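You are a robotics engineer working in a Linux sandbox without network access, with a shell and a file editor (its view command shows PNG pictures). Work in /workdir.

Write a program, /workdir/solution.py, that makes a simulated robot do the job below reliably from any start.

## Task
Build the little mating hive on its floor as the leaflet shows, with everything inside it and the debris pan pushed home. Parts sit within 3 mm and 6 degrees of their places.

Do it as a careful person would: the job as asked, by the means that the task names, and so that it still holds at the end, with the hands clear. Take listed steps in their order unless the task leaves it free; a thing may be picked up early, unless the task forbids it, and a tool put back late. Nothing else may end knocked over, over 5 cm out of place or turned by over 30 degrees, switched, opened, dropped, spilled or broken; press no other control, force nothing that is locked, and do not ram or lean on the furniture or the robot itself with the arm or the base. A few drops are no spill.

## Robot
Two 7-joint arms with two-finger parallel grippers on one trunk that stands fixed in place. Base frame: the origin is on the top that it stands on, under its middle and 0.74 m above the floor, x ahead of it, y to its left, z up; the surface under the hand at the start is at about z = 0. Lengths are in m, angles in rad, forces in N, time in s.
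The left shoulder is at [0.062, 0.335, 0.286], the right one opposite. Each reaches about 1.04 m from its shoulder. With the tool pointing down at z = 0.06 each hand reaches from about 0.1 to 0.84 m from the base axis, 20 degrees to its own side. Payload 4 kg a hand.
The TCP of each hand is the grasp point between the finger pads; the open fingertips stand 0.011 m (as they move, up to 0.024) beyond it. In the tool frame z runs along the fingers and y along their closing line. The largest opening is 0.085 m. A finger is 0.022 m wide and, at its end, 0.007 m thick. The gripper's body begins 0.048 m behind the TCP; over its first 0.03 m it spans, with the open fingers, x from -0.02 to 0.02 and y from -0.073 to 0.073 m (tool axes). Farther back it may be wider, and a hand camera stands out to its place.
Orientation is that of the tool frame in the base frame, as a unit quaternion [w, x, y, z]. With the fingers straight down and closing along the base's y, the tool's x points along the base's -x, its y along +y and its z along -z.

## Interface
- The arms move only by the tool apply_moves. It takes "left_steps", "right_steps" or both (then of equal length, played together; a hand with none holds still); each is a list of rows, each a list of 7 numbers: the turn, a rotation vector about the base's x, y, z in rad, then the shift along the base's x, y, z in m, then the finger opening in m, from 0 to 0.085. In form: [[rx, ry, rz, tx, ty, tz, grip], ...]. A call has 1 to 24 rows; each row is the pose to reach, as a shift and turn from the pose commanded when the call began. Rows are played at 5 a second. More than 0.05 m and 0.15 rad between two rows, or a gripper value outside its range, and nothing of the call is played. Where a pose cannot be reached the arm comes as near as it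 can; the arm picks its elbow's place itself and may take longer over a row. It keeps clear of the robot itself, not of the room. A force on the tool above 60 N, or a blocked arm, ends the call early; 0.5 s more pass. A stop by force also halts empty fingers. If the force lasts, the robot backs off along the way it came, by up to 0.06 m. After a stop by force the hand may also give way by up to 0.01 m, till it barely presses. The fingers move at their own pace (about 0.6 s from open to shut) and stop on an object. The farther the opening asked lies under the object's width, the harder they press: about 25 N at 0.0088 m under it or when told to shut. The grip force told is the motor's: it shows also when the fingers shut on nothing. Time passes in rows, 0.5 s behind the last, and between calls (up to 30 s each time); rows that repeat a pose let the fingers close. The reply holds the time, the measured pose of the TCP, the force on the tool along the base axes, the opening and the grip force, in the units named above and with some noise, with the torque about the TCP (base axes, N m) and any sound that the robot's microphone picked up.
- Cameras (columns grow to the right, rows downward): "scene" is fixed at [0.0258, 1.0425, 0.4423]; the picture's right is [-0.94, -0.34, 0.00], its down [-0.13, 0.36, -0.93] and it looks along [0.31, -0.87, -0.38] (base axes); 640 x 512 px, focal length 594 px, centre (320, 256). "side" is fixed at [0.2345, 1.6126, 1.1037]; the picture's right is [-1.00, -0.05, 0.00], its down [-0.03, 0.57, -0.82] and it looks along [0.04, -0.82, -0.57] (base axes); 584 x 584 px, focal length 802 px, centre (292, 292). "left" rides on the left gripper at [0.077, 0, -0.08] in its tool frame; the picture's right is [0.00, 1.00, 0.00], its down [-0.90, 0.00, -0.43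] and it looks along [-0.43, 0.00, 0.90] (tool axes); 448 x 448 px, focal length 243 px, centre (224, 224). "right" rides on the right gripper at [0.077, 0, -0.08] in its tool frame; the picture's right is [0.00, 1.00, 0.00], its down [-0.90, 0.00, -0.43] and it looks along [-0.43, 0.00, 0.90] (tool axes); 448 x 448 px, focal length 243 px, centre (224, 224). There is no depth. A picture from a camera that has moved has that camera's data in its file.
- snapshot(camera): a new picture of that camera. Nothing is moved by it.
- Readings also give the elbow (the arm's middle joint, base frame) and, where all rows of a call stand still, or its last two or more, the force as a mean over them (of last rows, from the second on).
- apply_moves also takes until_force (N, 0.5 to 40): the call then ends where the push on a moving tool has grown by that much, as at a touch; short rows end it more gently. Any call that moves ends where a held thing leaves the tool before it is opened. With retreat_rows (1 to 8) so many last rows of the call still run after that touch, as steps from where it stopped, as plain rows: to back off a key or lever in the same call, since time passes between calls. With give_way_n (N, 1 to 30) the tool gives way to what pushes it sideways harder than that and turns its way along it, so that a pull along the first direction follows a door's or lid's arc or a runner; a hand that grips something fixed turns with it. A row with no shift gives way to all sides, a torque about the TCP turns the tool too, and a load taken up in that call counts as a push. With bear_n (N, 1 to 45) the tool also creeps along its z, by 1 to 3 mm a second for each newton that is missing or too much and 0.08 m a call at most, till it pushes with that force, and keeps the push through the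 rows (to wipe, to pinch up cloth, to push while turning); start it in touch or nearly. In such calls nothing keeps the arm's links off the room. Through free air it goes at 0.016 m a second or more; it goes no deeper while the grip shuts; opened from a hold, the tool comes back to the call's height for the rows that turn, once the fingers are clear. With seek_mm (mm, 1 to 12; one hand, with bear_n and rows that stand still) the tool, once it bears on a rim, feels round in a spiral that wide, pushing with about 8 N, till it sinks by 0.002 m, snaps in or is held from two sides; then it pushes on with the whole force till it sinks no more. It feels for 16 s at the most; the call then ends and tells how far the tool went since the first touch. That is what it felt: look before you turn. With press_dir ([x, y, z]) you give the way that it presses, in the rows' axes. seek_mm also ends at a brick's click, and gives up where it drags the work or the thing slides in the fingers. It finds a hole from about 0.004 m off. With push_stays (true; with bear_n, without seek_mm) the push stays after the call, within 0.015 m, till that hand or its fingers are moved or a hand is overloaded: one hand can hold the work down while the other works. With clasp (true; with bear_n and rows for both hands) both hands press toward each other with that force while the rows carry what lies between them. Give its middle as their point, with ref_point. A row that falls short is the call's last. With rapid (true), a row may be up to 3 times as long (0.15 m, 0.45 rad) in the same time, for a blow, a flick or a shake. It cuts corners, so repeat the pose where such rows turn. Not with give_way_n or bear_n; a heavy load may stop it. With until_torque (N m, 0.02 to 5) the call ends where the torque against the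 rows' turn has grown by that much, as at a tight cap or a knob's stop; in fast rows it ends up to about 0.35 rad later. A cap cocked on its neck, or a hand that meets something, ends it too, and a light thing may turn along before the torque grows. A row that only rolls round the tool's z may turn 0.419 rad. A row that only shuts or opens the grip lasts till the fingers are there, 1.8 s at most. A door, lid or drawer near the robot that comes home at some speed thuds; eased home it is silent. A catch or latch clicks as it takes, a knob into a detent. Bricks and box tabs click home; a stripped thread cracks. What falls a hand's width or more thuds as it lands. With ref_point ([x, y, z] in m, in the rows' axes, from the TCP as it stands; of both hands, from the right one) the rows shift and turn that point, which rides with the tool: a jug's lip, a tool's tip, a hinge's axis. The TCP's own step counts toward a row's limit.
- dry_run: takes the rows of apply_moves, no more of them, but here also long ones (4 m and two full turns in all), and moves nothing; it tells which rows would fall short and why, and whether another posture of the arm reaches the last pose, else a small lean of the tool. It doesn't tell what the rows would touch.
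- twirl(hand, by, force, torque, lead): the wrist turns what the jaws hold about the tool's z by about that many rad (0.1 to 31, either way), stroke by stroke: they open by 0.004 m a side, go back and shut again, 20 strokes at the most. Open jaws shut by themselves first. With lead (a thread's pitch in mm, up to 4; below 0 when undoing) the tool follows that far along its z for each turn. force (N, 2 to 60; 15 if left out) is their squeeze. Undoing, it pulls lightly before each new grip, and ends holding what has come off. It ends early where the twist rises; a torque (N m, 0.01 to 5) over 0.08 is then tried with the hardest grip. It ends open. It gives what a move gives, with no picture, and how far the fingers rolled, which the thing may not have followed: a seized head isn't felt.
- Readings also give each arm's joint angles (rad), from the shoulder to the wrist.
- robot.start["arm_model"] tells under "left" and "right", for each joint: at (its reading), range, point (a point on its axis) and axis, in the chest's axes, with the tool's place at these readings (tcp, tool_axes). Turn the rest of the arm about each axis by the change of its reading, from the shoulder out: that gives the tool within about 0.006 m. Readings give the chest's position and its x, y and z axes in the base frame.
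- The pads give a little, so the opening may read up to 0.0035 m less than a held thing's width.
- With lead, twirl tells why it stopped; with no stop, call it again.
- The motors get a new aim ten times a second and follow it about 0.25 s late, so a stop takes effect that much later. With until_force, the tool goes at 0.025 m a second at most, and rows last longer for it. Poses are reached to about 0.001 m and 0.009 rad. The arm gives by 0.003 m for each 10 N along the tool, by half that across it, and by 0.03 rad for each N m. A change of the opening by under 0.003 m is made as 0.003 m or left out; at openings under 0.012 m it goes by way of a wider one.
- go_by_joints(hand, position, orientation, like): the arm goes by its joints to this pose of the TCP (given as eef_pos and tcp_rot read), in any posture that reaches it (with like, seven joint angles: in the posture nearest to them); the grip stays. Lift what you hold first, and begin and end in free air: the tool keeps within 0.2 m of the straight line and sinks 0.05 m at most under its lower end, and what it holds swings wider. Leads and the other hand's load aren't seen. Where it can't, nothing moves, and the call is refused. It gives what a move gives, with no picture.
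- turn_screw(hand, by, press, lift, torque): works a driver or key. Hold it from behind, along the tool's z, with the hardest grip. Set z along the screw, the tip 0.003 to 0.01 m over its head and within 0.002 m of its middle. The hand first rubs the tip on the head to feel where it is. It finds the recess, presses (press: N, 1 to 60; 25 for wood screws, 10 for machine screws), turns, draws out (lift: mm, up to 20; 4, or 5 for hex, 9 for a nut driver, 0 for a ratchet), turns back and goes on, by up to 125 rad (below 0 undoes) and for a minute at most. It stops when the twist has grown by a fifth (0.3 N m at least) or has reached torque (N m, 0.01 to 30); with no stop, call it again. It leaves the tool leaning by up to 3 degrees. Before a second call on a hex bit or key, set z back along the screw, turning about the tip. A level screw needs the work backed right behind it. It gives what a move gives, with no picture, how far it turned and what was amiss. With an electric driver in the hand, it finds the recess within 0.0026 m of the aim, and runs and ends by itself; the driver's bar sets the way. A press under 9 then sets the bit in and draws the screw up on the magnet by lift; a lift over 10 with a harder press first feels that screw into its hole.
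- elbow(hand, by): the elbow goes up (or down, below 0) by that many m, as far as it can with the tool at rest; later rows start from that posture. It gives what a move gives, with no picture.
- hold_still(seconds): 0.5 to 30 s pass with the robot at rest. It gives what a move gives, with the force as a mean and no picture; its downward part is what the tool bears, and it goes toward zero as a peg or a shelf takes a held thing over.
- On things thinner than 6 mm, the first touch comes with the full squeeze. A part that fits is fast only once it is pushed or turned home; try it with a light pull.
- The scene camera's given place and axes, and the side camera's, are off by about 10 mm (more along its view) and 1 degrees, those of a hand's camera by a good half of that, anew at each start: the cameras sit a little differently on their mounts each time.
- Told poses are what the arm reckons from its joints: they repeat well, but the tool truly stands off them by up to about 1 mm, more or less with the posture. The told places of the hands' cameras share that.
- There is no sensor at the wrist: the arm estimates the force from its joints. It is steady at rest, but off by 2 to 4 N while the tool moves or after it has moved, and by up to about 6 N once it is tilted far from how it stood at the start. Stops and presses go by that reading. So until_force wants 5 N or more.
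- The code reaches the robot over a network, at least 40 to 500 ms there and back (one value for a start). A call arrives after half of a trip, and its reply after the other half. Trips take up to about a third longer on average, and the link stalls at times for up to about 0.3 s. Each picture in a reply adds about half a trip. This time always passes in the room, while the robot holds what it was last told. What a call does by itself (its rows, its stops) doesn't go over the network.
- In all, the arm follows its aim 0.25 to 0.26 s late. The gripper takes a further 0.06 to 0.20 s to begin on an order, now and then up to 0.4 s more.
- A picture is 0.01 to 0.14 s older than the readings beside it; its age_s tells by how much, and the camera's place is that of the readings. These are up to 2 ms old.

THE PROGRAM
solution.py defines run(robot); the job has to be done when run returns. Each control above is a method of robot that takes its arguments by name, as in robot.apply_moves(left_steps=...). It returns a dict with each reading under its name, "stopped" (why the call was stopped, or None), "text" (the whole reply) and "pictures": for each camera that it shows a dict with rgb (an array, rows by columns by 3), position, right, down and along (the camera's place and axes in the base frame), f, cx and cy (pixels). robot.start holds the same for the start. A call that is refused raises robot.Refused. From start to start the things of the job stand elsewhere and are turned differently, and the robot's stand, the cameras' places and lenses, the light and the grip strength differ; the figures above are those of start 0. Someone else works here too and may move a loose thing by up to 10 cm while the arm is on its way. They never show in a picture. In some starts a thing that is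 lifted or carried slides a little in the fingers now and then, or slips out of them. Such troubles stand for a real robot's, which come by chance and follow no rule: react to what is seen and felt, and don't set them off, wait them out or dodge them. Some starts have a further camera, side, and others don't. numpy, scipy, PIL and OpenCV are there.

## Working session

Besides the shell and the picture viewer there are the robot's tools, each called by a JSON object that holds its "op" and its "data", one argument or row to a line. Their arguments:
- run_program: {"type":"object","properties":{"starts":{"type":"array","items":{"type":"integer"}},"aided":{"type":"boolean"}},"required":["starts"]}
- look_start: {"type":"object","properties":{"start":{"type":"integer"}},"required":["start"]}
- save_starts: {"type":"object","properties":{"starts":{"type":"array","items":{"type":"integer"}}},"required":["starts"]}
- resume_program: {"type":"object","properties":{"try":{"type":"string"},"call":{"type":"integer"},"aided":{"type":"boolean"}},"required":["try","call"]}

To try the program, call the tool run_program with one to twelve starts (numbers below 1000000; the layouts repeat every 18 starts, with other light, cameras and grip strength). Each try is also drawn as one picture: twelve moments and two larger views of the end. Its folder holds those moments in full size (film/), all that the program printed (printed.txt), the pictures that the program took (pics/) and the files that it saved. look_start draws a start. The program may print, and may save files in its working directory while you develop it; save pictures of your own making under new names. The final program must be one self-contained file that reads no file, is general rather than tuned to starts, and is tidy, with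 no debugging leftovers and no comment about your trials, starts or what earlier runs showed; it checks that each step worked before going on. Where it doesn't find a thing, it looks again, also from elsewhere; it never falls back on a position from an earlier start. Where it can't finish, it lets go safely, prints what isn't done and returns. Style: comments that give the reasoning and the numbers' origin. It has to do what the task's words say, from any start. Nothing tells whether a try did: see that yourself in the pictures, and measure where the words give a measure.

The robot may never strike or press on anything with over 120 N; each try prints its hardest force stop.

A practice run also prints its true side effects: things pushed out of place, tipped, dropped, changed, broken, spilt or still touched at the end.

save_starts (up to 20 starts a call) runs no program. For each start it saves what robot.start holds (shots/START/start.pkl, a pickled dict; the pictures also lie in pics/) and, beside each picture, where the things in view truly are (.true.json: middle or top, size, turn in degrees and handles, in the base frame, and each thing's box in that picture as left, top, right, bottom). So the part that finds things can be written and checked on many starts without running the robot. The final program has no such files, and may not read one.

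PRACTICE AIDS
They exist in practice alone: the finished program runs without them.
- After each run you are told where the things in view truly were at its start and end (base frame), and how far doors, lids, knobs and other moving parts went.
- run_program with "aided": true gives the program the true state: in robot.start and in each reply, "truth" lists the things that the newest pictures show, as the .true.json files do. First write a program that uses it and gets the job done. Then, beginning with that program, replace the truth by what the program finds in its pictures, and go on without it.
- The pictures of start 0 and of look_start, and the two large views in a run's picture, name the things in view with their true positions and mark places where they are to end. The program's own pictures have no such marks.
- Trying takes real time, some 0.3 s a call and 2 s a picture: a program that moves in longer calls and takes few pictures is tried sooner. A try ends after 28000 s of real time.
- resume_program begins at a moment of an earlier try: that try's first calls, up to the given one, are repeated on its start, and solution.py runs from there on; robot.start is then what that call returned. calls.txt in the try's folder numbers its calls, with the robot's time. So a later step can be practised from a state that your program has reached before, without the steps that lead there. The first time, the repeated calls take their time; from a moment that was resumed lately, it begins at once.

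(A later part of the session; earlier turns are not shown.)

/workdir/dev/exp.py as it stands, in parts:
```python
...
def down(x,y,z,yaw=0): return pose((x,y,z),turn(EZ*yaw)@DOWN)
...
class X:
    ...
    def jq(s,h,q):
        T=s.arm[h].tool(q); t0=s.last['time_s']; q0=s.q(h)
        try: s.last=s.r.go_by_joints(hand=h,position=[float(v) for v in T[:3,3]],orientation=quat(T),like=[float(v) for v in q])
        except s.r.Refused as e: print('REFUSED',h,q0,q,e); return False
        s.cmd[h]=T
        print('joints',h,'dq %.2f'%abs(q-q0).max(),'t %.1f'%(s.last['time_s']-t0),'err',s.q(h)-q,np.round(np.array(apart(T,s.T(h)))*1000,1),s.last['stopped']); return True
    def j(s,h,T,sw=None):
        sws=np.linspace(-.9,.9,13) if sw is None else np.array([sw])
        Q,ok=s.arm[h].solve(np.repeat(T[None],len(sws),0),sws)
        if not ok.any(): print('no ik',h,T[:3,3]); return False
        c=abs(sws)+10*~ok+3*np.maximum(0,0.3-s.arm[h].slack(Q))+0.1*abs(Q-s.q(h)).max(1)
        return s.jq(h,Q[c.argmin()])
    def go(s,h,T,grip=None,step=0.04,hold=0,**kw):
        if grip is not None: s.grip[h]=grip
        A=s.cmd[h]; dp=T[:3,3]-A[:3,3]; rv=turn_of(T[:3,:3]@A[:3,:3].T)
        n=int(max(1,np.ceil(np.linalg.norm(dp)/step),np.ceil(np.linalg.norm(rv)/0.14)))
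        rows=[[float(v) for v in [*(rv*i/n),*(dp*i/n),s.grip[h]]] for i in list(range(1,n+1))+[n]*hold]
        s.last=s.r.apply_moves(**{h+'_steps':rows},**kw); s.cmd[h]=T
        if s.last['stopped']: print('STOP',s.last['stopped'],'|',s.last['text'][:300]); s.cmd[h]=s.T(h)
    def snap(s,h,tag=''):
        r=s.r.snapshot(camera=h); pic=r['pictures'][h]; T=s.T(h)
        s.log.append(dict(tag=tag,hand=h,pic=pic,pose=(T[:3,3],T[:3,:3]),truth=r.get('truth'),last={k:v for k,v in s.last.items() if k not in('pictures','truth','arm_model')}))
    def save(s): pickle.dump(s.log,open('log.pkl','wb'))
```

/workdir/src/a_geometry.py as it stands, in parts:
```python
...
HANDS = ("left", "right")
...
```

```bash
cd /workdir; python3 - <<'E'
import pickle,numpy as np
np.set_printoptions(precision=1,suppress=True,linewidth=200,floatmode='fixed')
o=pickle.load(open('runs/008_start17/out.pkl','rb'))
p=None
for t,d,r,m,mr,q in o:
    if p is None or abs(m-p[0]).max()>0.15 or abs(mr-p[1]).max()>3 or t!=p[2]: print(t,d,r,m,mr,np.degrees(q))
    p=m,mr,t
E
```

```text
x [0.0 0.0 0.0] [0.0 0.0 0.0] [-0.2 -0.2  0.2] [ 0.0  0.0 -1.9] [ 29.8  15.8  -2.2  98.9   0.7  65.4 126.7]
x [0.6 0.0 0.0] [0.0 0.0 0.0] [ 0.6 -0.5  0.3] [ 0.0  0.0 -1.9] [ 29.8  15.9  -2.2  98.7   0.7  65.4 126.7]
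x [0.8 0.0 0.0] [0.0 0.0 0.0] [0.8 0.4 0.3] [ 0.0  0.0 -1.9] [ 29.7  15.9  -2.2  98.8   0.7  65.4 126.8]
x [1.6 0.0 0.0] [0.0 0.0 0.0] [ 1.8 -0.3  0.2] [ 0.0  0.0 -1.9] [ 29.7  16.0  -2.2  98.6   0.7  65.5 126.8]
x [2.8 0.0 0.0] [0.0 0.0 0.0] [ 2.8 -0.6 -0.1] [ 0.0  0.0 -1.9] [ 29.7  16.1  -2.2  98.4   0.7  65.5 126.8]
x [3.2 0.0 0.0] [0.0 0.0 0.0] [ 3.2  0.4 -0.1] [ 0.0  0.0 -1.9] [ 29.5  16.1  -2.2  98.4   0.7  65.5 127.0]
x [3.8 0.0 0.0] [0.0 0.0 0.0] [ 4.0 -0.0  0.1] [ 0.0  0.0 -1.9] [ 29.5  16.2  -2.2  98.3   0.7  65.5 127.0]
x [5.0 0.0 0.0] [0.0 0.0 0.0] [ 4.8 -0.5  0.0] [ 0.0  0.0 -1.9] [ 29.5  16.4  -2.2  98.1   0.7  65.6 127.0]
x [5.4 0.0 0.0] [0.0 0.0 0.0] [5.4 0.5 0.0] [ 0.0  0.0 -1.9] [ 29.4  16.3  -2.2  98.1   0.7  65.6 127.2]
x [6.0 0.0 0.0] [0.0 0.0 0.0] [ 6.4 -0.0  0.1] [ 0.0  0.0 -1.9] [ 29.4  16.5  -2.2  97.9   0.7  65.6 127.2]
x [7.2 0.0 0.0] [0.0 0.0 0.0] [ 7.2 -0.6  0.0] [ 0.0  0.0 -1.9] [ 29.4  16.6  -2.2  97.8   0.7  65.6 127.2]
x [6.6 0.0 0.0] [0.0 0.0 0.0] [ 6.2  0.2 -0.1] [ 0.0  0.0 -1.9] [ 29.4  16.5  -2.2  98.0   0.7  65.6 127.2]
x [5.6 0.0 0.0] [0.0 0.0 0.0] [ 5.3  0.3 -0.2] [ 0.0  0.0 -1.9] [ 29.4  16.4  -2.2  98.2   0.7  65.5 127.1]
x [4.6 0.0 0.0] [0.0 0.0 0.0] [ 4.9 -0.6  0.0] [ 0.0  0.0 -1.9] [ 29.5  16.4  -2.3  98.1   0.7  65.5 127.0]
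x [4.4 0.0 0.0] [0.0 0.0 0.0] [ 3.8  0.1 -0.3] [ 0.0  0.0 -1.9] [ 29.5  16.2  -2.3  98.3   0.7  65.4 127.0]
x [3.2 0.0 0.0] [0.0 0.0 0.0] [ 3.2  0.3 -0.3] [ 0.0  0.0 -1.9] [ 29.5  16.1  -2.3  98.5   0.7  65.4 127.0]
z [0.0 0.0 0.0] [0.0 0.0 0.0] [-0.1 -0.0 -0.6] [ 0.0  0.0 -3.9] [ 29.7  15.8  -2.4  99.0   0.8  65.2 126.7]
z [ 0.0  0.0 -1.0] [0.0 0.0 0.0] [ 0.1 -0.0 -0.8] [ 0.0  0.0 -1.9] [ 29.6  15.8  -2.4  99.0   0.7  65.1 126.7]
z [ 0.0  0.0 -1.2] [0.0 0.0 0.0] [ 0.0  0.3 -1.5] [ 0.0  0.0 -1.9] [ 29.6  15.9  -2.4  99.1   0.7  65.1 126.7]
z [ 0.0  0.0 -2.2] [0.0 0.0 0.0] [ 0.3  0.2 -2.4] [ 0.0  0.0 -1.9] [ 29.6  16.0  -2.4  99.2   0.7  64.9 126.7]
z [ 0.0  0.0 -2.4] [0.0 0.0 0.0] [ 0.2  0.2 -2.2] [ 0.0  0.0 -1.9] [ 29.6  15.9  -2.4  99.2   0.7  64.9 126.7]
z [ 0.0  0.0 -3.2] [0.0 0.0 0.0] [-0.1  0.4 -3.5] [ 0.0  0.0 -1.9] [ 29.6  16.0  -2.4  99.3   0.8  64.7 126.7]
z [ 0.0  0.0 -4.2] [0.0 0.0 0.0] [ 0.0  0.1 -4.7] [ 0.0  0.0 -1.9] [ 29.6  16.1  -2.4  99.4   0.8  64.5 126.7]
z [ 0.0  0.0 -5.2] [0.0 0.0 0.0] [ 0.1  0.5 -5.6] [ 0.0  0.0 -1.9] [ 29.6  16.1  -2.5  99.6   0.8  64.3 126.6]
rx [0.0 0.0 0.0] [0.0 0.0 0.0] [-0.2  0.3  0.5] [ 0.0  0.0 -1.9] [ 29.5  15.7  -2.5  98.9   0.8  65.4 126.7]
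rx [0.0 0.0 0.0] [1.2 0.0 0.0] [0.0 0.2 0.1] [ 0.0  0.0 -1.9] [ 29.5  15.8  -2.5  98.9   0.8  65.4 126.7]
rx [0.0 0.0 0.0] [7.5 0.0 0.0] [0.0 0.2 0.2] [ 7.0 -4.8 -1.9] [ 29.9  15.8  -2.5  98.9   1.3  65.4 126.0]
rx [0.0 0.0 0.0] [13.8  0.0  0.0] [0.1 0.1 0.0] [11.4  4.2 -1.9] [ 29.9  16.2  -2.5  98.4   1.3  66.0 126.1]
rx [0.0 0.0 0.0] [17.5  0.0  0.0] [ 0.0 -0.1  0.1] [18.4 -0.6 -1.9] [ 30.4  16.2  -2.5  98.3   1.8  66.1 125.5]
rx [0.0 0.0 0.0] [27.5  0.0  0.0] [ 0.0 -0.2  0.1] [27.4 -5.0 -3.9] [ 30.8  16.2  -2.5  98.3   2.3  66.2 124.9]
rx [0.0 0.0 0.0] [23.8  0.0  0.0] [0.0 0.3 0.2] [20.4 -0.3 -1.9] [ 30.3  16.2  -2.5  98.4   1.8  66.1 125.4]
rx [0.0 0.0 0.0] [22.5  0.0  0.0] [0.0 0.2 0.4] [18.4 -0.6 -1.9] [ 30.3  16.2  -2.5  98.4   1.8  66.1 125.5]
rx [0.0 0.0 0.0] [12.5  0.0  0.0] [0.1 0.3 0.3] [11.8  2.2 -1.9] [ 29.9  16.1  -2.5  98.4   1.3  66.0 126.1]
give [0.0 0.0 0.0] [0.0 0.0 0.0] [0.0 0.3 0.4] [ 0.0  0.0 -1.9] [ 29.5  15.8  -2.6  98.9   0.8  65.3 126.6]
give [0.6 0.0 0.0] [0.0 0.0 0.0] [ 1.0 -0.1  0.1] [ 0.0  0.0 -1.9] [ 29.5  15.9  -2.6  98.8   0.8  65.4 126.6]
give [1.8 0.0 0.0] [0.0 0.0 0.0] [2.3 0.2 0.0] [ 0.0  0.0 -1.9] [ 29.3  16.0  -2.6  98.6   0.8  65.4 126.8]
give [2.8 0.0 0.0] [0.0 0.0 0.0] [ 3.1 -0.2  0.0] [ 0.0  0.0 -1.9] [ 29.3  16.2  -2.6  98.4   0.8  65.4 126.8]
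give [3.8 0.0 0.0] [0.0 0.0 0.0] [4.2 0.3 0.0] [ 0.0  0.0 -1.9] [ 29.2  16.3  -2.5  98.3   0.8  65.5 126.9]
give [4.0 0.0 0.0] [0.0 0.0 0.0] [ 3.7 -0.1  0.2] [ 0.0  0.0 -1.9] [ 29.3  16.2  -2.6  98.3   0.8  65.5 126.8]
give [4.4 0.0 0.0] [0.0 0.0 0.0] [ 4.7 -0.6  0.1] [ 0.0  0.0 -1.9] [ 29.3  16.3  -2.6  98.2   0.8  65.5 126.8]
givez [0.0 0.0 0.0] [0.0 0.0 0.0] [ 0.1 -0.3 -0.2] [ 0.0  0.0 -3.9] [ 29.4  15.8  -2.7  98.9   0.9  65.2 126.5]
givez [0.0 0.0 0.0] [0.0 0.0 4.5] [ 0.2 -0.2 -0.3] [-0.0  0.0  6.3] [ 29.5  15.9  -2.6  98.9   0.8  65.3 126.1]
givez [0.0 0.0 0.0] [ 0.0  0.0 12.0] [ 0.1 -0.2 -0.3] [-0.0  0.0 16.6] [ 29.5  15.9  -2.6  98.9   0.8  65.3 125.6]
givez [0.0 0.0 0.0] [ 0.0  0.0 21.0] [ 0.1 -0.2 -0.4] [-0.0  0.0 24.4] [ 29.6  15.9  -2.5  98.9   0.8  65.3 125.1]
```

```bash
cd /workdir; cat src/a_geometry.py src/b_arm.py dev/exp.py > solution.py; cat >> solution.py <<'E'
def run(robot):
    x=X(robot); t0=time.time()
    pickle.dump(robot.start,open('start.pkl','wb'))
    order=sorted(HANDS,key=lambda h:x.T(h)[1,3]*(1 if h=='left' else -1))
    for h in order:
        sg=1 if h=='left' else -1
        T=x.cmd[h].copy(); T[2,3]=0.42; x.go(h,T)
        x.j(h,down(0.33,0.22*sg,0.45),0)
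    for h in HANDS:
        q=x.q(h); s=np.sign(q[6])
        for k in range(4):
            q[6]=s*(2.55-k*np.pi/2); x.jq(h,q); x.snap(h,f'survey{k}')
    x.save(); print('real',time.time()-t0)
E
```

```text
(no output)
```

{"op": "run_program", "data": {
  "starts": [18,19,20,21,22,23,24,25,26]
}}

```text
start 18: the program ran to its end; ended at 59 s after 20 calls; force stops 0; side effects: none; picture: runs/009_start18/film.png
truly, at the start (base frame, m): hive floor middle [0.215, 0.003, 0.067], turned -96.0 degrees; debris pan middle [0.434, -0.05, 0.014], turned -172.0 degrees; notched side wall middle [0.294, 0.271, 0.058], turned -73.0 degrees; notched side wall middle [0.336, 0.284, 0.058], turned -73.0 degrees; entrance wall middle [0.209, 0.245, 0.058], turned -73.0 degrees; end wall middle [0.252, 0.258, 0.058], turned -73.0 degrees; wax frame middle [0.268, -0.276, 0.051], turned -95.0 degrees; wax frame middle [0.272, -0.23, 0.051], turned -95.0 degrees; wax frame middle [0.276, -0.184, 0.051], turned -95.0 degrees; queen excluder middle [0.264, -0.322, 0.057], turned -95.0 degrees; feeder middle [0.419, -0.348, 0.04], turned -87.0 degrees; bee candy middle [0.148, -0.403, 0.017], turned 115.0 degrees; crown board middle [0.516, 0.369, 0.011], turned -78.0 degrees; queen cell middle [0.207, 0.49, 0.022], turned -45.0 degrees; entrance block middle [0.387, 0.61, 0.012], turned -5.0 degrees; hive roof middle [0.454, -0.533, 0.029], turned -177.0 degrees
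truly, at the end (base frame, m): hive floor middle [0.215, 0.003, 0.067], turned -96.0 degrees; debris pan middle [0.434, -0.05, 0.014], turned -172.0 degrees; notched side wall middle [0.294, 0.271, 0.058], turned -73.0 degrees; notched side wall middle [0.336, 0.284, 0.058], turned -73.0 degrees; entrance wall middle [0.209, 0.245, 0.058], turned -73.0 degrees; end wall middle [0.252, 0.258, 0.058], turned -73.0 degrees; wax frame middle [0.268, -0.276, 0.051], turned -95.0 degrees; wax frame middle [0.272, -0.23, 0.051], turned -95.0 degrees; wax frame middle [0.276, -0.184, 0.051], turned -95.0 degrees; queen excluder middle [0.264, -0.322, 0.057], turned -95.0 degrees; feeder middle [0.419, -0.348, 0.04], turned -87.0 degrees; bee candy middle [0.148, -0.403, 0.017], turned 115.0 degrees; crown board middle [0.516, 0.369, 0.011], turned -78.0 degrees; queen cell middle [0.207, 0.49, 0.022], turned -45.0 degrees; entrance block middle [0.387, 0.61, 0.012], turned -5.0 degrees; hive roof middle [0.454, -0.533, 0.029], turned -177.0 degrees
joints left dq 0.44 t 2.1 err [-0.104   0.0036 -0.0965 -0.0041 -0.0051  0.0008  0.0089] [0.4 2.8] None
joints right dq 5.45 t 16.5 err [ 0.177  -0.0054  0.1636  0.003   0.009   0.0027 -0.015 ] [0.5 6. ] None
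joints left dq 0.22 t 1.5 err [-0.007  0.    -0.007  0.002  0.     0.    -0.004] [0.4 2.4] None
joints left dq 1.57 t 5.7 err [-0.051   0.003  -0.051  -0.002   0.001   0.001  -0.0002] [0.4 4. ] None
joints left dq 1.57 t 5.6 err [-0.098   0.003  -0.089  -0.004  -0.004   0.001   0.0056] [0.3 2.3] None
joints left dq 1.58 t 5.7 err [-0.141   0.003  -0.136  -0.004  -0.002   0.      0.0034] [0.5 4. ] None
joints right dq 0.19 t 1.7 err [-0.01   0.    -0.009  0.     0.     0.    -0.002] [0.4 1.6] None
joints right dq 1.57 t 5.7 err [-0.085   0.005  -0.077  -0.004  -0.006   0.001   0.0038] [0.4 5.2] None
joints right dq 1.57 t 5.7 err [-0.157   0.004  -0.143  -0.004  -0.011   0.      0.0136] [0.5 3.6] None
joints right dq 1.58 t 5.7 err [-0.223   0.007  -0.21   -0.004  -0.007  -0.002   0.0174] [0.5 6. ] None
real 53.74626421928406

start 19: the program ran to its end; ended at 44 s after 20 calls; force stops 0; side effects: none; picture: runs/009_start19/film.png
truly, at the start (base frame, m): hive floor middle [0.243, 0.09, 0.067], turned 87.0 degrees; debris pan middle [0.448, 0.322, 0.014], turned -95.0 degrees; notched side wall middle [0.264, 0.388, 0.058], turned -94.0 degrees; notched side wall middle [0.308, 0.385, 0.058], turned -94.0 degrees; entrance wall middle [0.176, 0.394, 0.058], turned -94.0 degrees; end wall middle [0.22, 0.391, 0.058], turned -94.0 degrees; wax frame middle [0.231, -0.194, 0.051], turned -97.0 degrees; wax frame middle [0.237, -0.148, 0.051], turned -97.0 degrees; wax frame middle [0.243, -0.103, 0.051], turned -97.0 degrees; queen excluder middle [0.226, -0.24, 0.057], turned -97.0 degrees; feeder middle [0.404, -0.157, 0.04], turned -4.0 degrees; bee candy middle [0.026, -0.139, 0.017], turned 146.0 degrees; crown board middle [0.417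, 0.634, 0.011], turned 85.0 degrees; queen cell middle [0.395, 0.429, 0.022], turned 115.0 degrees; entrance block middle [0.205, 0.581, 0.012], turned -60.0 degrees; hive roof middle [0.53, -0.422, 0.029], turned -108.0 degrees
truly, at the end (base frame, m): hive floor middle [0.243, 0.09, 0.067], turned 87.0 degrees; debris pan middle [0.448, 0.322, 0.014], turned -95.0 degrees; notched side wall middle [0.264, 0.388, 0.058], turned -94.0 degrees; notched side wall middle [0.308, 0.385, 0.058], turned -94.0 degrees; entrance wall middle [0.176, 0.394, 0.058], turned -94.0 degrees; end wall middle [0.22, 0.391, 0.058], turned -94.0 degrees; wax frame middle [0.231, -0.194, 0.051], turned -97.0 degrees; wax frame middle [0.237, -0.148, 0.051], turned -97.0 degrees; wax frame middle [0.243, -0.103, 0.051], turned -97.0 degrees; queen excluder middle [0.226, -0.24, 0.057], turned -97.0 degrees; feeder middle [0.404, -0.157, 0.04], turned -4.0 degrees; bee candy middle [0.026, -0.139, 0.017], turned 146.0 degrees; crown board middle [0.417, 0.634, 0.011], turned 85.0 degrees; queen cell middle [0.395, 0.429, 0.022], turned 115.0 degrees; entrance block middle [0.205, 0.581, 0.012], turned -60.0 degrees; hive roof middle [0.53, -0.422, 0.029], turned -108.0 degrees
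joints right dq 0.47 t 1.9 err [-0.059   0.0038 -0.0544 -0.0041 -0.0022  0.0037  0.0059] [0.1 3.5] None
joints left dq 1.57 t 4.7 err [-0.0029  0.0017 -0.0045 -0.0023  0.0019  0.003  -0.0031] [0.2 4.9] None
joints left dq 0.21 t 1.4 err [-0.01   0.002 -0.01   0.     0.001  0.     0.005] [0.5 6.4] None
joints left dq 1.58 t 5.3 err [-0.066   0.002  -0.057   0.     -0.005   0.001   0.0118] [0.7 4.3] None
joints left dq 1.58 t 5.4 err [-0.115   0.002  -0.11   -0.002  -0.004   0.      0.0016] [0.6 3. ] None
joints left dq 1.57 t 5.4 err [-0.167   0.002  -0.159  -0.002  -0.004  -0.002   0.0134] [0.2 6. ] None
joints right dq 0.22 t 1.5 err [-0.007  0.    -0.007  0.     0.     0.     0.003] [0.7 5.1] None
joints right dq 1.57 t 5.4 err [-0.057   0.     -0.054   0.     -0.001   0.      0.0048] [0.5 2.4] None
joints right dq 1.58 t 5.4 err [-0.106   0.003  -0.098  -0.002  -0.007   0.      0.0106] [0.3 4.1] None
joints right dq 1.58 t 5.3 err [-0.153   0.003  -0.143  -0.004  -0.005   0.      0.0124] [0.4 3.6] None
real 41.77757000923157

start 20: the program ran to its end; ended at 45 s after 20 calls; force stops 0; side effects: none; picture: runs/009_start20/film.png
truly, at the start (base frame, m): hive floor middle [0.217, 0.03, 0.067], turned 172.0 degrees; debris pan middle [0.433, 0.214, 0.014], turned -5.0 degrees; notched side wall middle [0.262, 0.276, 0.058], turned -94.0 degrees; notched side wall middle [0.305, 0.272, 0.058], turned -94.0 degrees; entrance wall middle [0.174, 0.282, 0.058], turned -94.0 degrees; end wall middle [0.218, 0.279, 0.058], turned -94.0 degrees; wax frame middle [0.261, -0.216, 0.051], turned -78.0 degrees; wax frame middle [0.251, -0.171, 0.051], turned -78.0 degrees; wax frame middle [0.241, -0.126, 0.051], turned -78.0 degrees; queen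 excluder middle [0.271, -0.261, 0.057], turned -78.0 degrees; feeder middle [0.195, -0.509, 0.04], turned -108.0 degrees; bee candy middle [0.261, -0.407, 0.017], turned 70.0 degrees; crown board middle [0.372, 0.547, 0.011], turned -42.0 degrees; queen cell middle [0.435, 0.392, 0.022], turned 7.0 degrees; entrance block middle [0.051, 0.443, 0.012], turned -59.0 degrees; hive roof middle [0.472, -0.459, 0.029], turned 96.0 degrees
truly, at the end (base frame, m): hive floor middle [0.217, 0.03, 0.067], turned 172.0 degrees; debris pan middle [0.433, 0.214, 0.014], turned -5.0 degrees; notched side wall middle [0.262, 0.276, 0.058], turned -94.0 degrees; notched side wall middle [0.305, 0.272, 0.058], turned -94.0 degrees; entrance wall middle [0.174, 0.282, 0.058], turned -94.0 degrees; end wall middle [0.218, 0.279, 0.058], turned -94.0 degrees; wax frame middle [0.261, -0.216, 0.051], turned -78.0 degrees; wax frame middle [0.251, -0.171, 0.051], turned -78.0 degrees; wax frame middle [0.241, -0.126, 0.051], turned -78.0 degrees; queen excluder middle [0.271, -0.261, 0.057], turned -78.0 degrees; feeder middle [0.195, -0.509, 0.04], turned -108.0 degrees; bee candy middle [0.261, -0.407, 0.017], turned 70.0 degrees; crown board middle [0.372, 0.547, 0.011], turned -42.0 degrees; queen cell middle [0.435, 0.392, 0.022], turned 7.0 degrees; entrance block middle [0.051, 0.443, 0.012], turned -59.0 degrees; hive roof middle [0.472, -0.459, 0.029], turned 96.0 degrees
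joints right dq 0.74 t 2.7 err [-0.1558  0.0065 -0.1505 -0.0077 -0.0021  0.0038  0.0068] [0.1 6.6] None
joints left dq 1.25 t 4.0 err [-0.121  -0.0003 -0.1153 -0.0008 -0.0032 -0.0043  0.0061] [0.4 6. ] None
joints left dq 0.22 t 1.4 err [-0.006  0.002 -0.007  0.     0.001  0.     0.   ] [0.7 3.5] None
joints left dq 1.57 t 5.5 err [-0.056   0.004  -0.051  -0.003  -0.002   0.003   0.0048] [0.5 2.9] None
joints left dq 1.58 t 5.5 err [-0.103   0.     -0.098   0.     -0.002   0.      0.0036] [0.5 2.7] None
joints left dq 1.57 t 5.5 err [-0.154   0.007  -0.142  -0.007  -0.006   0.005   0.0104] [0.4 5.6] None
joints right dq 0.22 t 1.6 err [-0.007  0.    -0.007 -0.001  0.002  0.     0.   ] [0.4 1.8] None
joints right dq 1.57 t 5.5 err [-0.054   0.002  -0.048  -0.001  -0.002   0.001   0.0018] [0.5 3.8] None
joints right dq 1.57 t 5.5 err [-0.098   0.004  -0.089  -0.005  -0.005   0.003   0.0066] [0.3 3.9] None
joints right dq 1.58 t 5.5 err [-0.146  -0.002  -0.132   0.     -0.009  -0.004   0.0134] [0.3 5. ] None
real 39.35593008995056

start 21: the program ran to its end; ended at 54 s after 20 calls; force stops 0; side effects: none; picture: runs/009_start21/film.png
truly, at the start (base frame, m): hive floor middle [0.487, -0.157, 0.067], turned -99.0 degrees; debris pan middle [0.401, 0.112, 0.014], turned -85.0 degrees; notched side wall middle [0.184, -0.137, 0.058], turned -12.0 degrees; notched side wall middle [0.192, -0.094, 0.058], turned -12.0 degrees; entrance wall middle [0.166, -0.223, 0.058], turned -12.0 degrees; end wall middle [0.175, -0.18, 0.058], turned -12.0 degrees; wax frame middle [0.745, -0.169, 0.051], turned -6.0 degrees; wax frame middle [0.699, -0.164, 0.051], turned -6.0 degrees; wax frame middle [0.653, -0.159, 0.051], turned -6.0 degrees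; queen excluder middle [0.79, -0.174, 0.057], turned -6.0 degrees; feeder middle [0.717, 0.069, 0.04], turned 80.0 degrees; bee candy middle [0.608, 0.046, 0.017], turned 87.0 degrees; crown board middle [0.163, 0.082, 0.011], turned 108.0 degrees; queen cell middle [-0.122, -0.056, 0.022], turned 43.0 degrees; entrance block middle [0.03, -0.239, 0.012], turned -179.0 degrees; hive roof middle [0.912, -0.014, 0.029], turned -88.0 degrees
truly, at the end (base frame, m): hive floor middle [0.487, -0.157, 0.067], turned -99.0 degrees; debris pan middle [0.401, 0.112, 0.014], turned -85.0 degrees; notched side wall middle [0.184, -0.137, 0.058], turned -12.0 degrees; notched side wall middle [0.192, -0.094, 0.058], turned -12.0 degrees; entrance wall middle [0.166, -0.223, 0.058], turned -12.0 degrees; end wall middle [0.175, -0.18, 0.058], turned -12.0 degrees; wax frame middle [0.745, -0.169, 0.051], turned -6.0 degrees; wax frame middle [0.699, -0.164, 0.051], turned -6.0 degrees; wax frame middle [0.653, -0.159, 0.051], turned -6.0 degrees; queen excluder middle [0.79, -0.174, 0.057], turned -6.0 degrees; feeder middle [0.717, 0.069, 0.04], turned 80.0 degrees; bee candy middle [0.608, 0.046, 0.017], turned 87.0 degrees; crown board middle [0.163, 0.082, 0.011], turned 108.0 degrees; queen cell middle [-0.122, -0.056, 0.022], turned 43.0 degrees; entrance block middle [0.03, -0.239, 0.012], turned -179.0 degrees; hive roof middle [0.912, -0.014, 0.029], turned -88.0 degrees
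joints left dq 0.44 t 2.2 err [-0.0732 -0.0012 -0.0652 -0.0014 -0.0031 -0.0028  0.006 ] [0.4 4.5] None
joints right dq 1.31 t 4.5 err [-0.1911  0.0061 -0.1786 -0.0069 -0.007   0.0032  0.0144] [0.3 4.5] None
joints left dq 0.22 t 1.8 err [-0.007  0.    -0.008  0.     0.001  0.     0.   ] [0.6 2.4] None
joints left dq 1.57 t 6.5 err [-0.057   0.004  -0.055  -0.003   0.      0.004   0.0068] [0.5 8.4] None
joints left dq 1.58 t 6.4 err [-0.112   0.     -0.101  -0.001  -0.006  -0.003   0.0106] [0.3 2.9] None
joints left dq 1.58 t 6.4 err [-0.159   0.004  -0.151  -0.003  -0.002   0.      0.0084] [0.4 5. ] None
joints right dq 0.22 t 2.4 err [-0.006  0.002 -0.006 -0.003  0.     0.002 -0.002] [0.3 2.8] None
joints right dq 1.57 t 6.5 err [-0.042   0.     -0.04   -0.001   0.     -0.001   0.0038] [0.2 2.3] None
joints right dq 1.57 t 6.4 err [-0.079   0.002  -0.075  -0.003  -0.002   0.      0.0066] [0.3 3.9] None
joints right dq 1.58 t 6.4 err [-0.119   0.004  -0.11   -0.003  -0.005   0.      0.0104] [0.1 3.6] None
real 47.254992723464966

start 22: the program ran to its end; ended at 41 s after 20 calls; force stops 0; side effects: none; picture: runs/009_start22/film.png
truly, at the start (base frame, m): hive floor middle [0.475, 0.086, 0.067], turned -13.0 degrees; debris pan middle [0.614, -0.123, 0.014], turned 120.0 degrees; notched side wall middle [0.732, 0.179, 0.058], turned 179.0 degrees; notched side wall middle [0.732, 0.135, 0.058], turned 179.0 degrees; entrance wall middle [0.734, 0.267, 0.058], turned 179.0 degrees; end wall middle [0.733, 0.223, 0.058], turned 179.0 degrees; wax frame middle [0.145, 0.164, 0.051], turned 175.0 degrees; wax frame middle [0.191, 0.16, 0.051], turned 175.0 degrees; wax frame middle [0.237, 0.156, 0.051], turned 175.0 degrees; queen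 excluder middle [0.1, 0.168, 0.057], turned 175.0 degrees; feeder middle [0.348, -0.08, 0.04], turned -159.0 degrees; bee candy middle [-0.049, 0.165, 0.017], turned 115.0 degrees; crown board middle [0.903, -0.041, 0.011], turned 88.0 degrees; queen cell middle [0.514, 0.323, 0.022], turned 69.0 degrees; entrance block middle [0.933, 0.242, 0.012], turned 38.0 degrees; hive roof middle [0.013, -0.189, 0.029], turned 2.0 degrees
truly, at the end (base frame, m): hive floor middle [0.475, 0.086, 0.067], turned -13.0 degrees; debris pan middle [0.614, -0.123, 0.014], turned 120.0 degrees; notched side wall middle [0.732, 0.179, 0.058], turned 179.0 degrees; notched side wall middle [0.732, 0.135, 0.058], turned 179.0 degrees; entrance wall middle [0.734, 0.267, 0.058], turned 179.0 degrees; end wall middle [0.733, 0.223, 0.058], turned 179.0 degrees; wax frame middle [0.145, 0.164, 0.051], turned 175.0 degrees; wax frame middle [0.191, 0.16, 0.051], turned 175.0 degrees; wax frame middle [0.237, 0.156, 0.051], turned 175.0 degrees; queen excluder middle [0.1, 0.168, 0.057], turned 175.0 degrees; feeder middle [0.348, -0.08, 0.04], turned -159.0 degrees; bee candy middle [-0.049, 0.165, 0.017], turned 115.0 degrees; crown board middle [0.903, -0.041, 0.011], turned 88.0 degrees; queen cell middle [0.514, 0.323, 0.022], turned 69.0 degrees; entrance block middle [0.933, 0.242, 0.012], turned 38.0 degrees; hive roof middle [0.013, -0.189, 0.029], turned 2.0 degrees
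joints right dq 0.69 t 2.4 err [-0.1481  0.0017 -0.1354 -0.0017 -0.0051 -0.0036  0.0089] [0.6 3.5] None
joints left dq 0.31 t 1.5 err [-0.233   0.004  -0.2156 -0.0062 -0.009   0.0004  0.0161] [0.9 2. ] None
joints left dq 0.23 t 1.4 err [-0.004  0.002 -0.007 -0.002  0.002  0.    -0.002] [0.2 2.8] None
joints left dq 1.57 t 5.4 err [-0.046   0.     -0.04    0.002  -0.001  -0.002   0.0068] [0.5 4. ] None
joints left dq 1.58 t 5.3 err [-0.084   0.002  -0.078  -0.002  -0.001   0.      0.0086] [0.6 2.6] None
joints left dq 1.58 t 5.4 err [-0.124   0.003  -0.115  -0.003  -0.003   0.      0.0054] [0.4 4.9] None
joints right dq 0.22 t 1.4 err [-0.005  0.    -0.006  0.     0.     0.    -0.004] [0.4 2.5] None
joints right dq 1.57 t 5.3 err [-0.047   0.002  -0.046   0.      0.      0.      0.0018] [0.7 2.5] None
joints right dq 1.57 t 5.4 err [-0.09    0.002  -0.082   0.     -0.005  -0.002   0.0106] [0.5 4.2] None
joints right dq 1.58 t 5.3 err [-0.131   0.003  -0.124  -0.004  -0.002   0.      0.0104] [0.3 4.9] None
real 36.53498673439026

start 23: the program ran to its end; ended at 60 s after 20 calls; force stops 0; side effects: none; picture: runs/009_start23/film.png
truly, at the start (base frame, m): hive floor middle [0.225, -0.116, 0.067], turned 96.0 degrees; debris pan middle [0.486, -0.08, 0.014], turned -86.0 degrees; notched side wall middle [0.224, 0.146, 0.058], turned -101.0 degrees; notched side wall middle [0.267, 0.138, 0.058], turned -101.0 degrees; entrance wall middle [0.137, 0.162, 0.058], turned -101.0 degrees; end wall middle [0.181, 0.154, 0.058], turned -101.0 degrees; wax frame middle [0.232, -0.373, 0.051], turned -90.0 degrees; wax frame middle [0.232, -0.327, 0.051], turned -90.0 degrees; wax frame middle [0.232, -0.281, 0.051], turned -90.0 degrees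; queen excluder middle [0.232, -0.419, 0.057], turned -90.0 degrees; feeder middle [0.434, -0.397, 0.04], turned 77.0 degrees; bee candy middle [0.07, -0.205, 0.017], turned 161.0 degrees; crown board middle [0.532, 0.288, 0.011], turned -143.0 degrees; queen cell middle [0.187, 0.387, 0.022], turned 73.0 degrees; entrance block middle [0.22, 0.525, 0.012], turned 2.0 degrees; hive roof middle [0.447, -0.657, 0.029], turned -2.0 degrees
truly, at the end (base frame, m): hive floor middle [0.225, -0.116, 0.067], turned 96.0 degrees; debris pan middle [0.486, -0.08, 0.014], turned -86.0 degrees; notched side wall middle [0.224, 0.146, 0.058], turned -101.0 degrees; notched side wall middle [0.267, 0.138, 0.058], turned -101.0 degrees; entrance wall middle [0.137, 0.162, 0.058], turned -101.0 degrees; end wall middle [0.181, 0.154, 0.058], turned -101.0 degrees; wax frame middle [0.232, -0.373, 0.051], turned -90.0 degrees; wax frame middle [0.232, -0.327, 0.051], turned -90.0 degrees; wax frame middle [0.232, -0.281, 0.051], turned -90.0 degrees; queen excluder middle [0.232, -0.419, 0.057], turned -90.0 degrees; feeder middle [0.434, -0.397, 0.04], turned 77.0 degrees; bee candy middle [0.07, -0.205, 0.017], turned 161.0 degrees; crown board middle [0.532, 0.288, 0.011], turned -143.0 degrees; queen cell middle [0.187, 0.387, 0.022], turned 73.0 degrees; entrance block middle [0.22, 0.525, 0.012], turned 2.0 degrees; hive roof middle [0.447, -0.657, 0.029], turned -2.0 degrees
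joints left dq 1.11 t 3.7 err [ 0.1227 -0.0039  0.1195  0.0034  0.0019  0.0029 -0.0067] [0.6 6. ] None
joints right dq 5.24 t 16.0 err [-0.0562 -0.0008 -0.0493 -0.0008 -0.0051 -0.0011  0.0013] [0.1 5.7] None
joints left dq 0.20 t 1.4 err [-0.009  0.    -0.01   0.     0.     0.     0.   ] [0.6 0.6] None
joints left dq 1.57 t 5.6 err [-0.077   0.003  -0.073  -0.002   0.      0.001   0.0018] [0.7 3.3] None
joints left dq 1.57 t 5.6 err [-0.143   0.001  -0.129  -0.002  -0.009   0.      0.0196] [0.7 6.8] None
joints left dq 1.59 t 5.6 err [-0.203   0.005  -0.19   -0.003  -0.007  -0.002   0.0104] [0.6 3.4] None
joints right dq 0.21 t 1.7 err [-0.007  0.    -0.007  0.002  0.002  0.    -0.004] [0.7 3.2] None
joints right dq 1.57 t 5.7 err [-0.061   0.002  -0.059   0.      0.      0.     -0.0002] [0.6 2.4] None
joints right dq 1.57 t 5.6 err [-0.113   0.004  -0.107  -0.005  -0.002   0.002   0.0036] [0.5 3.2] None
joints right dq 1.57 t 5.6 err [-0.164   0.004  -0.154  -0.003  -0.007   0.      0.0104] [0.3 2.2] None
real 52.337867975234985

start 24: the program ran to its end; ended at 56 s after 20 calls; force stops 0; side effects: none; picture: runs/009_start24/film.png
truly, at the start (base frame, m): hive floor middle [0.126, 0.176, 0.067], turned 171.0 degrees; debris pan middle [0.454, 0.246, 0.014], turned -19.0 degrees; notched side wall middle [0.293, 0.452, 0.058], turned -86.0 degrees; notched side wall middle [0.337, 0.455, 0.058], turned -86.0 degrees; entrance wall middle [0.205, 0.446, 0.058], turned -86.0 degrees; end wall middle [0.249, 0.449, 0.058], turned -86.0 degrees; wax frame middle [0.159, -0.077, 0.051], turned -91.0 degrees; wax frame middle [0.159, -0.031, 0.051], turned -91.0 degrees; wax frame middle [0.16, 0.015, 0.051], turned -91.0 degrees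; queen excluder middle [0.158, -0.123, 0.057], turned -91.0 degrees; feeder middle [0.065, -0.205, 0.04], turned 83.0 degrees; bee candy middle [0.328, -0.125, 0.017], turned 13.0 degrees; crown board middle [0.345, 0.712, 0.011], turned 87.0 degrees; queen cell middle [0.521, 0.475, 0.022], turned -80.0 degrees; entrance block middle [0.088, 0.724, 0.012], turned 46.0 degrees; hive roof middle [0.437, -0.274, 0.029], turned 177.0 degrees
truly, at the end (base frame, m): hive floor middle [0.126, 0.176, 0.067], turned 171.0 degrees; debris pan middle [0.454, 0.246, 0.014], turned -19.0 degrees; notched side wall middle [0.293, 0.452, 0.058], turned -86.0 degrees; notched side wall middle [0.337, 0.455, 0.058], turned -86.0 degrees; entrance wall middle [0.205, 0.446, 0.058], turned -86.0 degrees; end wall middle [0.249, 0.449, 0.058], turned -86.0 degrees; wax frame middle [0.159, -0.077, 0.051], turned -91.0 degrees; wax frame middle [0.159, -0.031, 0.051], turned -91.0 degrees; wax frame middle [0.16, 0.015, 0.051], turned -91.0 degrees; queen excluder middle [0.158, -0.123, 0.057], turned -91.0 degrees; feeder middle [0.065, -0.205, 0.04], turned 83.0 degrees; bee candy middle [0.328, -0.125, 0.017], turned 13.0 degrees; crown board middle [0.345, 0.712, 0.011], turned 87.0 degrees; queen cell middle [0.521, 0.475, 0.022], turned -80.0 degrees; entrance block middle [0.088, 0.724, 0.012], turned 46.0 degrees; hive roof middle [0.437, -0.274, 0.029], turned 177.0 degrees
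joints right dq 0.45 t 2.1 err [ 0.1162 -0.0052  0.1105  0.005   0.0028 -0.0014 -0.0053] [0.7 4.5] None
joints left dq 5.35 t 16.1 err [ 0.0546 -0.0001  0.0555 -0.001  -0.0021  0.0025 -0.0048] [0.4 7.5] None
joints left dq 0.20 t 1.4 err [-0.009  0.    -0.009  0.002  0.002 -0.002  0.   ] [0.5 1.7] None
joints left dq 1.57 t 5.3 err [-0.072   0.002  -0.067   0.     -0.003  -0.002   0.0088] [0.4 4.5] None
joints left dq 1.58 t 5.4 err [-0.135   0.006  -0.123  -0.005  -0.007   0.001   0.0126] [0.5 3.1] None
joints left dq 1.58 t 5.4 err [-0.19    0.006  -0.177  -0.005  -0.008   0.      0.0104] [0.2 1.9] None
joints right dq 0.20 t 1.4 err [-0.009  0.    -0.01   0.     0.     0.     0.002] [0.3 1.8] None
joints right dq 1.57 t 5.4 err [-0.077   0.003  -0.071  -0.002  -0.005   0.      0.0088] [0.4 4.6] None
joints right dq 1.58 t 5.4 err [-0.141   0.002  -0.132  -0.002  -0.005  -0.003   0.0136] [0.4 7. ] None
joints right dq 1.58 t 5.3 err [-0.204   0.003  -0.192  -0.002  -0.006  -0.003   0.0124] [0.5 6.1] None
real 52.66694617271423

start 25: the program ran to its end; ended at 52 s after 20 calls; force stops 0; side effects: none; picture: runs/009_start25/film.png
truly, at the start (base frame, m): hive floor middle [0.44, 0.098, 0.067], turned -89.0 degrees; debris pan middle [0.432, -0.15, 0.014], turned 178.0 degrees; notched side wall middle [0.662, 0.162, 0.058], turned -179.0 degrees; notched side wall middle [0.663, 0.118, 0.058], turned -179.0 degrees; entrance wall middle [0.66, 0.25, 0.058], turned -179.0 degrees; end wall middle [0.661, 0.206, 0.058], turned -179.0 degrees; wax frame middle [0.241, 0.104, 0.051], turned 177.0 degrees; wax frame middle [0.287, 0.102, 0.051], turned 177.0 degrees; wax frame middle [0.333, 0.099, 0.051], turned 177.0 degrees;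 queen excluder middle [0.195, 0.107, 0.057], turned 177.0 degrees; feeder middle [0.376, 0.327, 0.04], turned -48.0 degrees; bee candy middle [-0.138, 0.194, 0.017], turned -42.0 degrees; crown board middle [0.889, -0.003, 0.011], turned 105.0 degrees; queen cell middle [0.979, 0.148, 0.022], turned 149.0 degrees; entrance block middle [1.006, 0.016, 0.012], turned 5.0 degrees; hive roof middle [0.209, -0.12, 0.029], turned -11.0 degrees
truly, at the end (base frame, m): hive floor middle [0.44, 0.098, 0.067], turned -89.0 degrees; debris pan middle [0.432, -0.15, 0.014], turned 178.0 degrees; notched side wall middle [0.662, 0.162, 0.058], turned -179.0 degrees; notched side wall middle [0.663, 0.118, 0.058], turned -179.0 degrees; entrance wall middle [0.66, 0.25, 0.058], turned -179.0 degrees; end wall middle [0.661, 0.206, 0.058], turned -179.0 degrees; wax frame middle [0.241, 0.104, 0.051], turned 177.0 degrees; wax frame middle [0.287, 0.102, 0.051], turned 177.0 degrees; wax frame middle [0.333, 0.099, 0.051], turned 177.0 degrees; queen excluder middle [0.195, 0.107, 0.057], turned 177.0 degrees; feeder middle [0.376, 0.327, 0.04], turned -48.0 degrees; bee candy middle [-0.138, 0.194, 0.017], turned -42.0 degrees; crown board middle [0.889, -0.003, 0.011], turned 105.0 degrees; queen cell middle [0.979, 0.148, 0.022], turned 149.0 degrees; entrance block middle [1.006, 0.016, 0.012], turned 5.0 degrees; hive roof middle [0.209, -0.12, 0.029], turned -11.0 degrees
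joints right dq 0.73 t 2.9 err [-0.1754  0.0032 -0.1594 -0.0012 -0.0091 -0.0015  0.0153] [0.5 4.9] None
joints left dq 0.68 t 2.9 err [-0.0289  0.0014 -0.0256 -0.0015 -0.0001  0.0026  0.0039] [0.7 2. ] None
joints left dq 0.21 t 1.8 err [-0.009  0.    -0.008  0.     0.     0.     0.003] [0.3 2.8] None
joints left dq 1.57 t 6.2 err [-0.059   0.002  -0.059   0.      0.      0.      0.0018] [0.4 1.9] None
joints left dq 1.57 t 6.4 err [-0.112   0.     -0.104   0.     -0.003  -0.004   0.0066] [0.4 3.8] None
joints left dq 1.58 t 6.3 err [-0.166   0.     -0.155   0.     -0.007  -0.006   0.0104] [0.4 5. ] None
joints right dq 0.22 t 2.4 err [-0.005  0.    -0.007  0.     0.002  0.     0.   ] [0.7 2.1] None
joints right dq 1.57 t 6.3 err [-0.049   0.001  -0.043   0.     -0.003   0.      0.0018] [0.4 4.6] None
joints right dq 1.57 t 6.4 err [-0.089   0.003  -0.084  -0.004  -0.003   0.002   0.0016] [0.1 4.3] None
joints right dq 1.57 t 6.4 err [-0.129   0.001  -0.122  -0.002  -0.003  -0.002   0.0104] [0.4 2.4] None
real 49.96925067901611

start 26: the program ran to its end; ended at 48 s after 20 calls; force stops 0; side effects: none; picture: runs/009_start26/film.png
truly, at the start (base frame, m): hive floor middle [0.26, -0.338, 0.067], turned -158.0 degrees; debris pan middle [0.487, -0.3, 0.014], turned -90.0 degrees; notched side wall middle [0.187, -0.028, 0.058], turned -98.0 degrees; notched side wall middle [0.231, -0.034, 0.058], turned -98.0 degrees; entrance wall middle [0.1, -0.015, 0.058], turned -98.0 degrees; end wall middle [0.144, -0.021, 0.058], turned -98.0 degrees; wax frame middle [0.315, -0.586, 0.051], turned -83.0 degrees; wax frame middle [0.31, -0.54, 0.051], turned -83.0 degrees; wax frame middle [0.305, -0.495, 0.051], turned -83.0 degrees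; queen excluder middle [0.321, -0.632, 0.057], turned -83.0 degrees; feeder middle [0.447, -0.553, 0.04], turned -27.0 degrees; bee candy middle [0.116, -0.662, 0.017], turned -138.0 degrees; crown board middle [0.464, 0.088, 0.011], turned 99.0 degrees; queen cell middle [0.292, -0.117, 0.022], turned 110.0 degrees; entrance block middle [0.296, 0.207, 0.012], turned 86.0 degrees; hive roof middle [0.303, -0.809, 0.029], turned -76.0 degrees
truly, at the end (base frame, m): hive floor middle [0.26, -0.338, 0.067], turned -158.0 degrees; debris pan middle [0.487, -0.3, 0.014], turned -90.0 degrees; notched side wall middle [0.187, -0.028, 0.058], turned -98.0 degrees; notched side wall middle [0.231, -0.034, 0.058], turned -98.0 degrees; entrance wall middle [0.1, -0.015, 0.058], turned -98.0 degrees; end wall middle [0.144, -0.021, 0.058], turned -98.0 degrees; wax frame middle [0.315, -0.586, 0.051], turned -83.0 degrees; wax frame middle [0.31, -0.54, 0.051], turned -83.0 degrees; wax frame middle [0.305, -0.495, 0.051], turned -83.0 degrees; queen excluder middle [0.321, -0.632, 0.057], turned -83.0 degrees; feeder middle [0.447, -0.553, 0.04], turned -27.0 degrees; bee candy middle [0.116, -0.662, 0.017], turned -138.0 degrees; crown board middle [0.464, 0.088, 0.011], turned 99.0 degrees; queen cell middle [0.292, -0.117, 0.022], turned 110.0 degrees; entrance block middle [0.296, 0.207, 0.012], turned 86.0 degrees; hive roof middle [0.303, -0.809, 0.029], turned -76.0 degrees
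joints left dq 0.88 t 3.1 err [ 0.0473 -0.0015  0.0466  0.0007  0.0019  0.0012 -0.0063] [0.5 6. ] None
joints right dq 1.17 t 3.9 err [-0.2224  0.0058 -0.2084 -0.0066 -0.0091  0.0011  0.0124] [0.4 2. ] None
joints left dq 0.20 t 1.5 err [-0.009  0.001 -0.009  0.     0.001  0.     0.002] [0.2 4. ] None
joints left dq 1.57 t 5.7 err [-0.072   0.003  -0.063  -0.002  -0.007   0.002   0.0048] [0.5 6.4] None
joints left dq 1.58 t 5.7 err [-0.13    0.005  -0.117  -0.005  -0.007   0.003   0.0126] [0.8 3.8] None
joints left dq 1.58 t 5.8 err [-0.187   0.005  -0.171  -0.005  -0.009   0.002   0.0194] [0.4 7.1] None
joints right dq 0.22 t 1.9 err [-0.003  0.    -0.005  0.     0.     0.    -0.002] [0.4 0.5] None
joints right dq 1.57 t 5.7 err [-0.04    0.004  -0.038  -0.003   0.      0.003  -0.0022] [0.3 2.8] None
joints right dq 1.57 t 5.7 err [-0.075   0.004  -0.068  -0.003  -0.005   0.002   0.0016] [0.5 4.6] None
joints right dq 1.57 t 5.7 err [-0.108   0.     -0.103  -0.002  -0.003  -0.002   0.0084] [0.3 3.5] None
real 41.40170097351074
```

```bash
cd /workdir; grep -h -e real -e STOP -e REF -e 'no ik' runs/009*/printed.txt; ls runs
```

```text
real 53.74626421928406
real 41.77757000923157
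real 39.35593008995056
real 47.254992723464966
real 36.53498673439026
real 52.337867975234985
real 52.66694617271423
real 49.96925067901611
real 41.40170097351074
002_start0
003_start0
004_start1
005_start0
005_start19
005_start9
006_start17
007_start17
008_start17
009_start18
009_start19
009_start20
009_start21
009_start22
009_start23
009_start24
009_start25
009_start26
```

```bash
cd /workdir; python3 - <<'E'
import pickle,cv2,numpy as np
rows=[]
for S in (21,24):
    L=pickle.load(open(f'runs/009_start{S}/log.pkl','rb'))
    ims=[l['pic']['rgb'] for l in L]; rows+=[np.hstack(ims[:4]),np.hstack(ims[4:])]
cv2.imwrite('/tmp/s.png',np.vstack(rows)[...,::-1])
E
```

```text
(no output)
```

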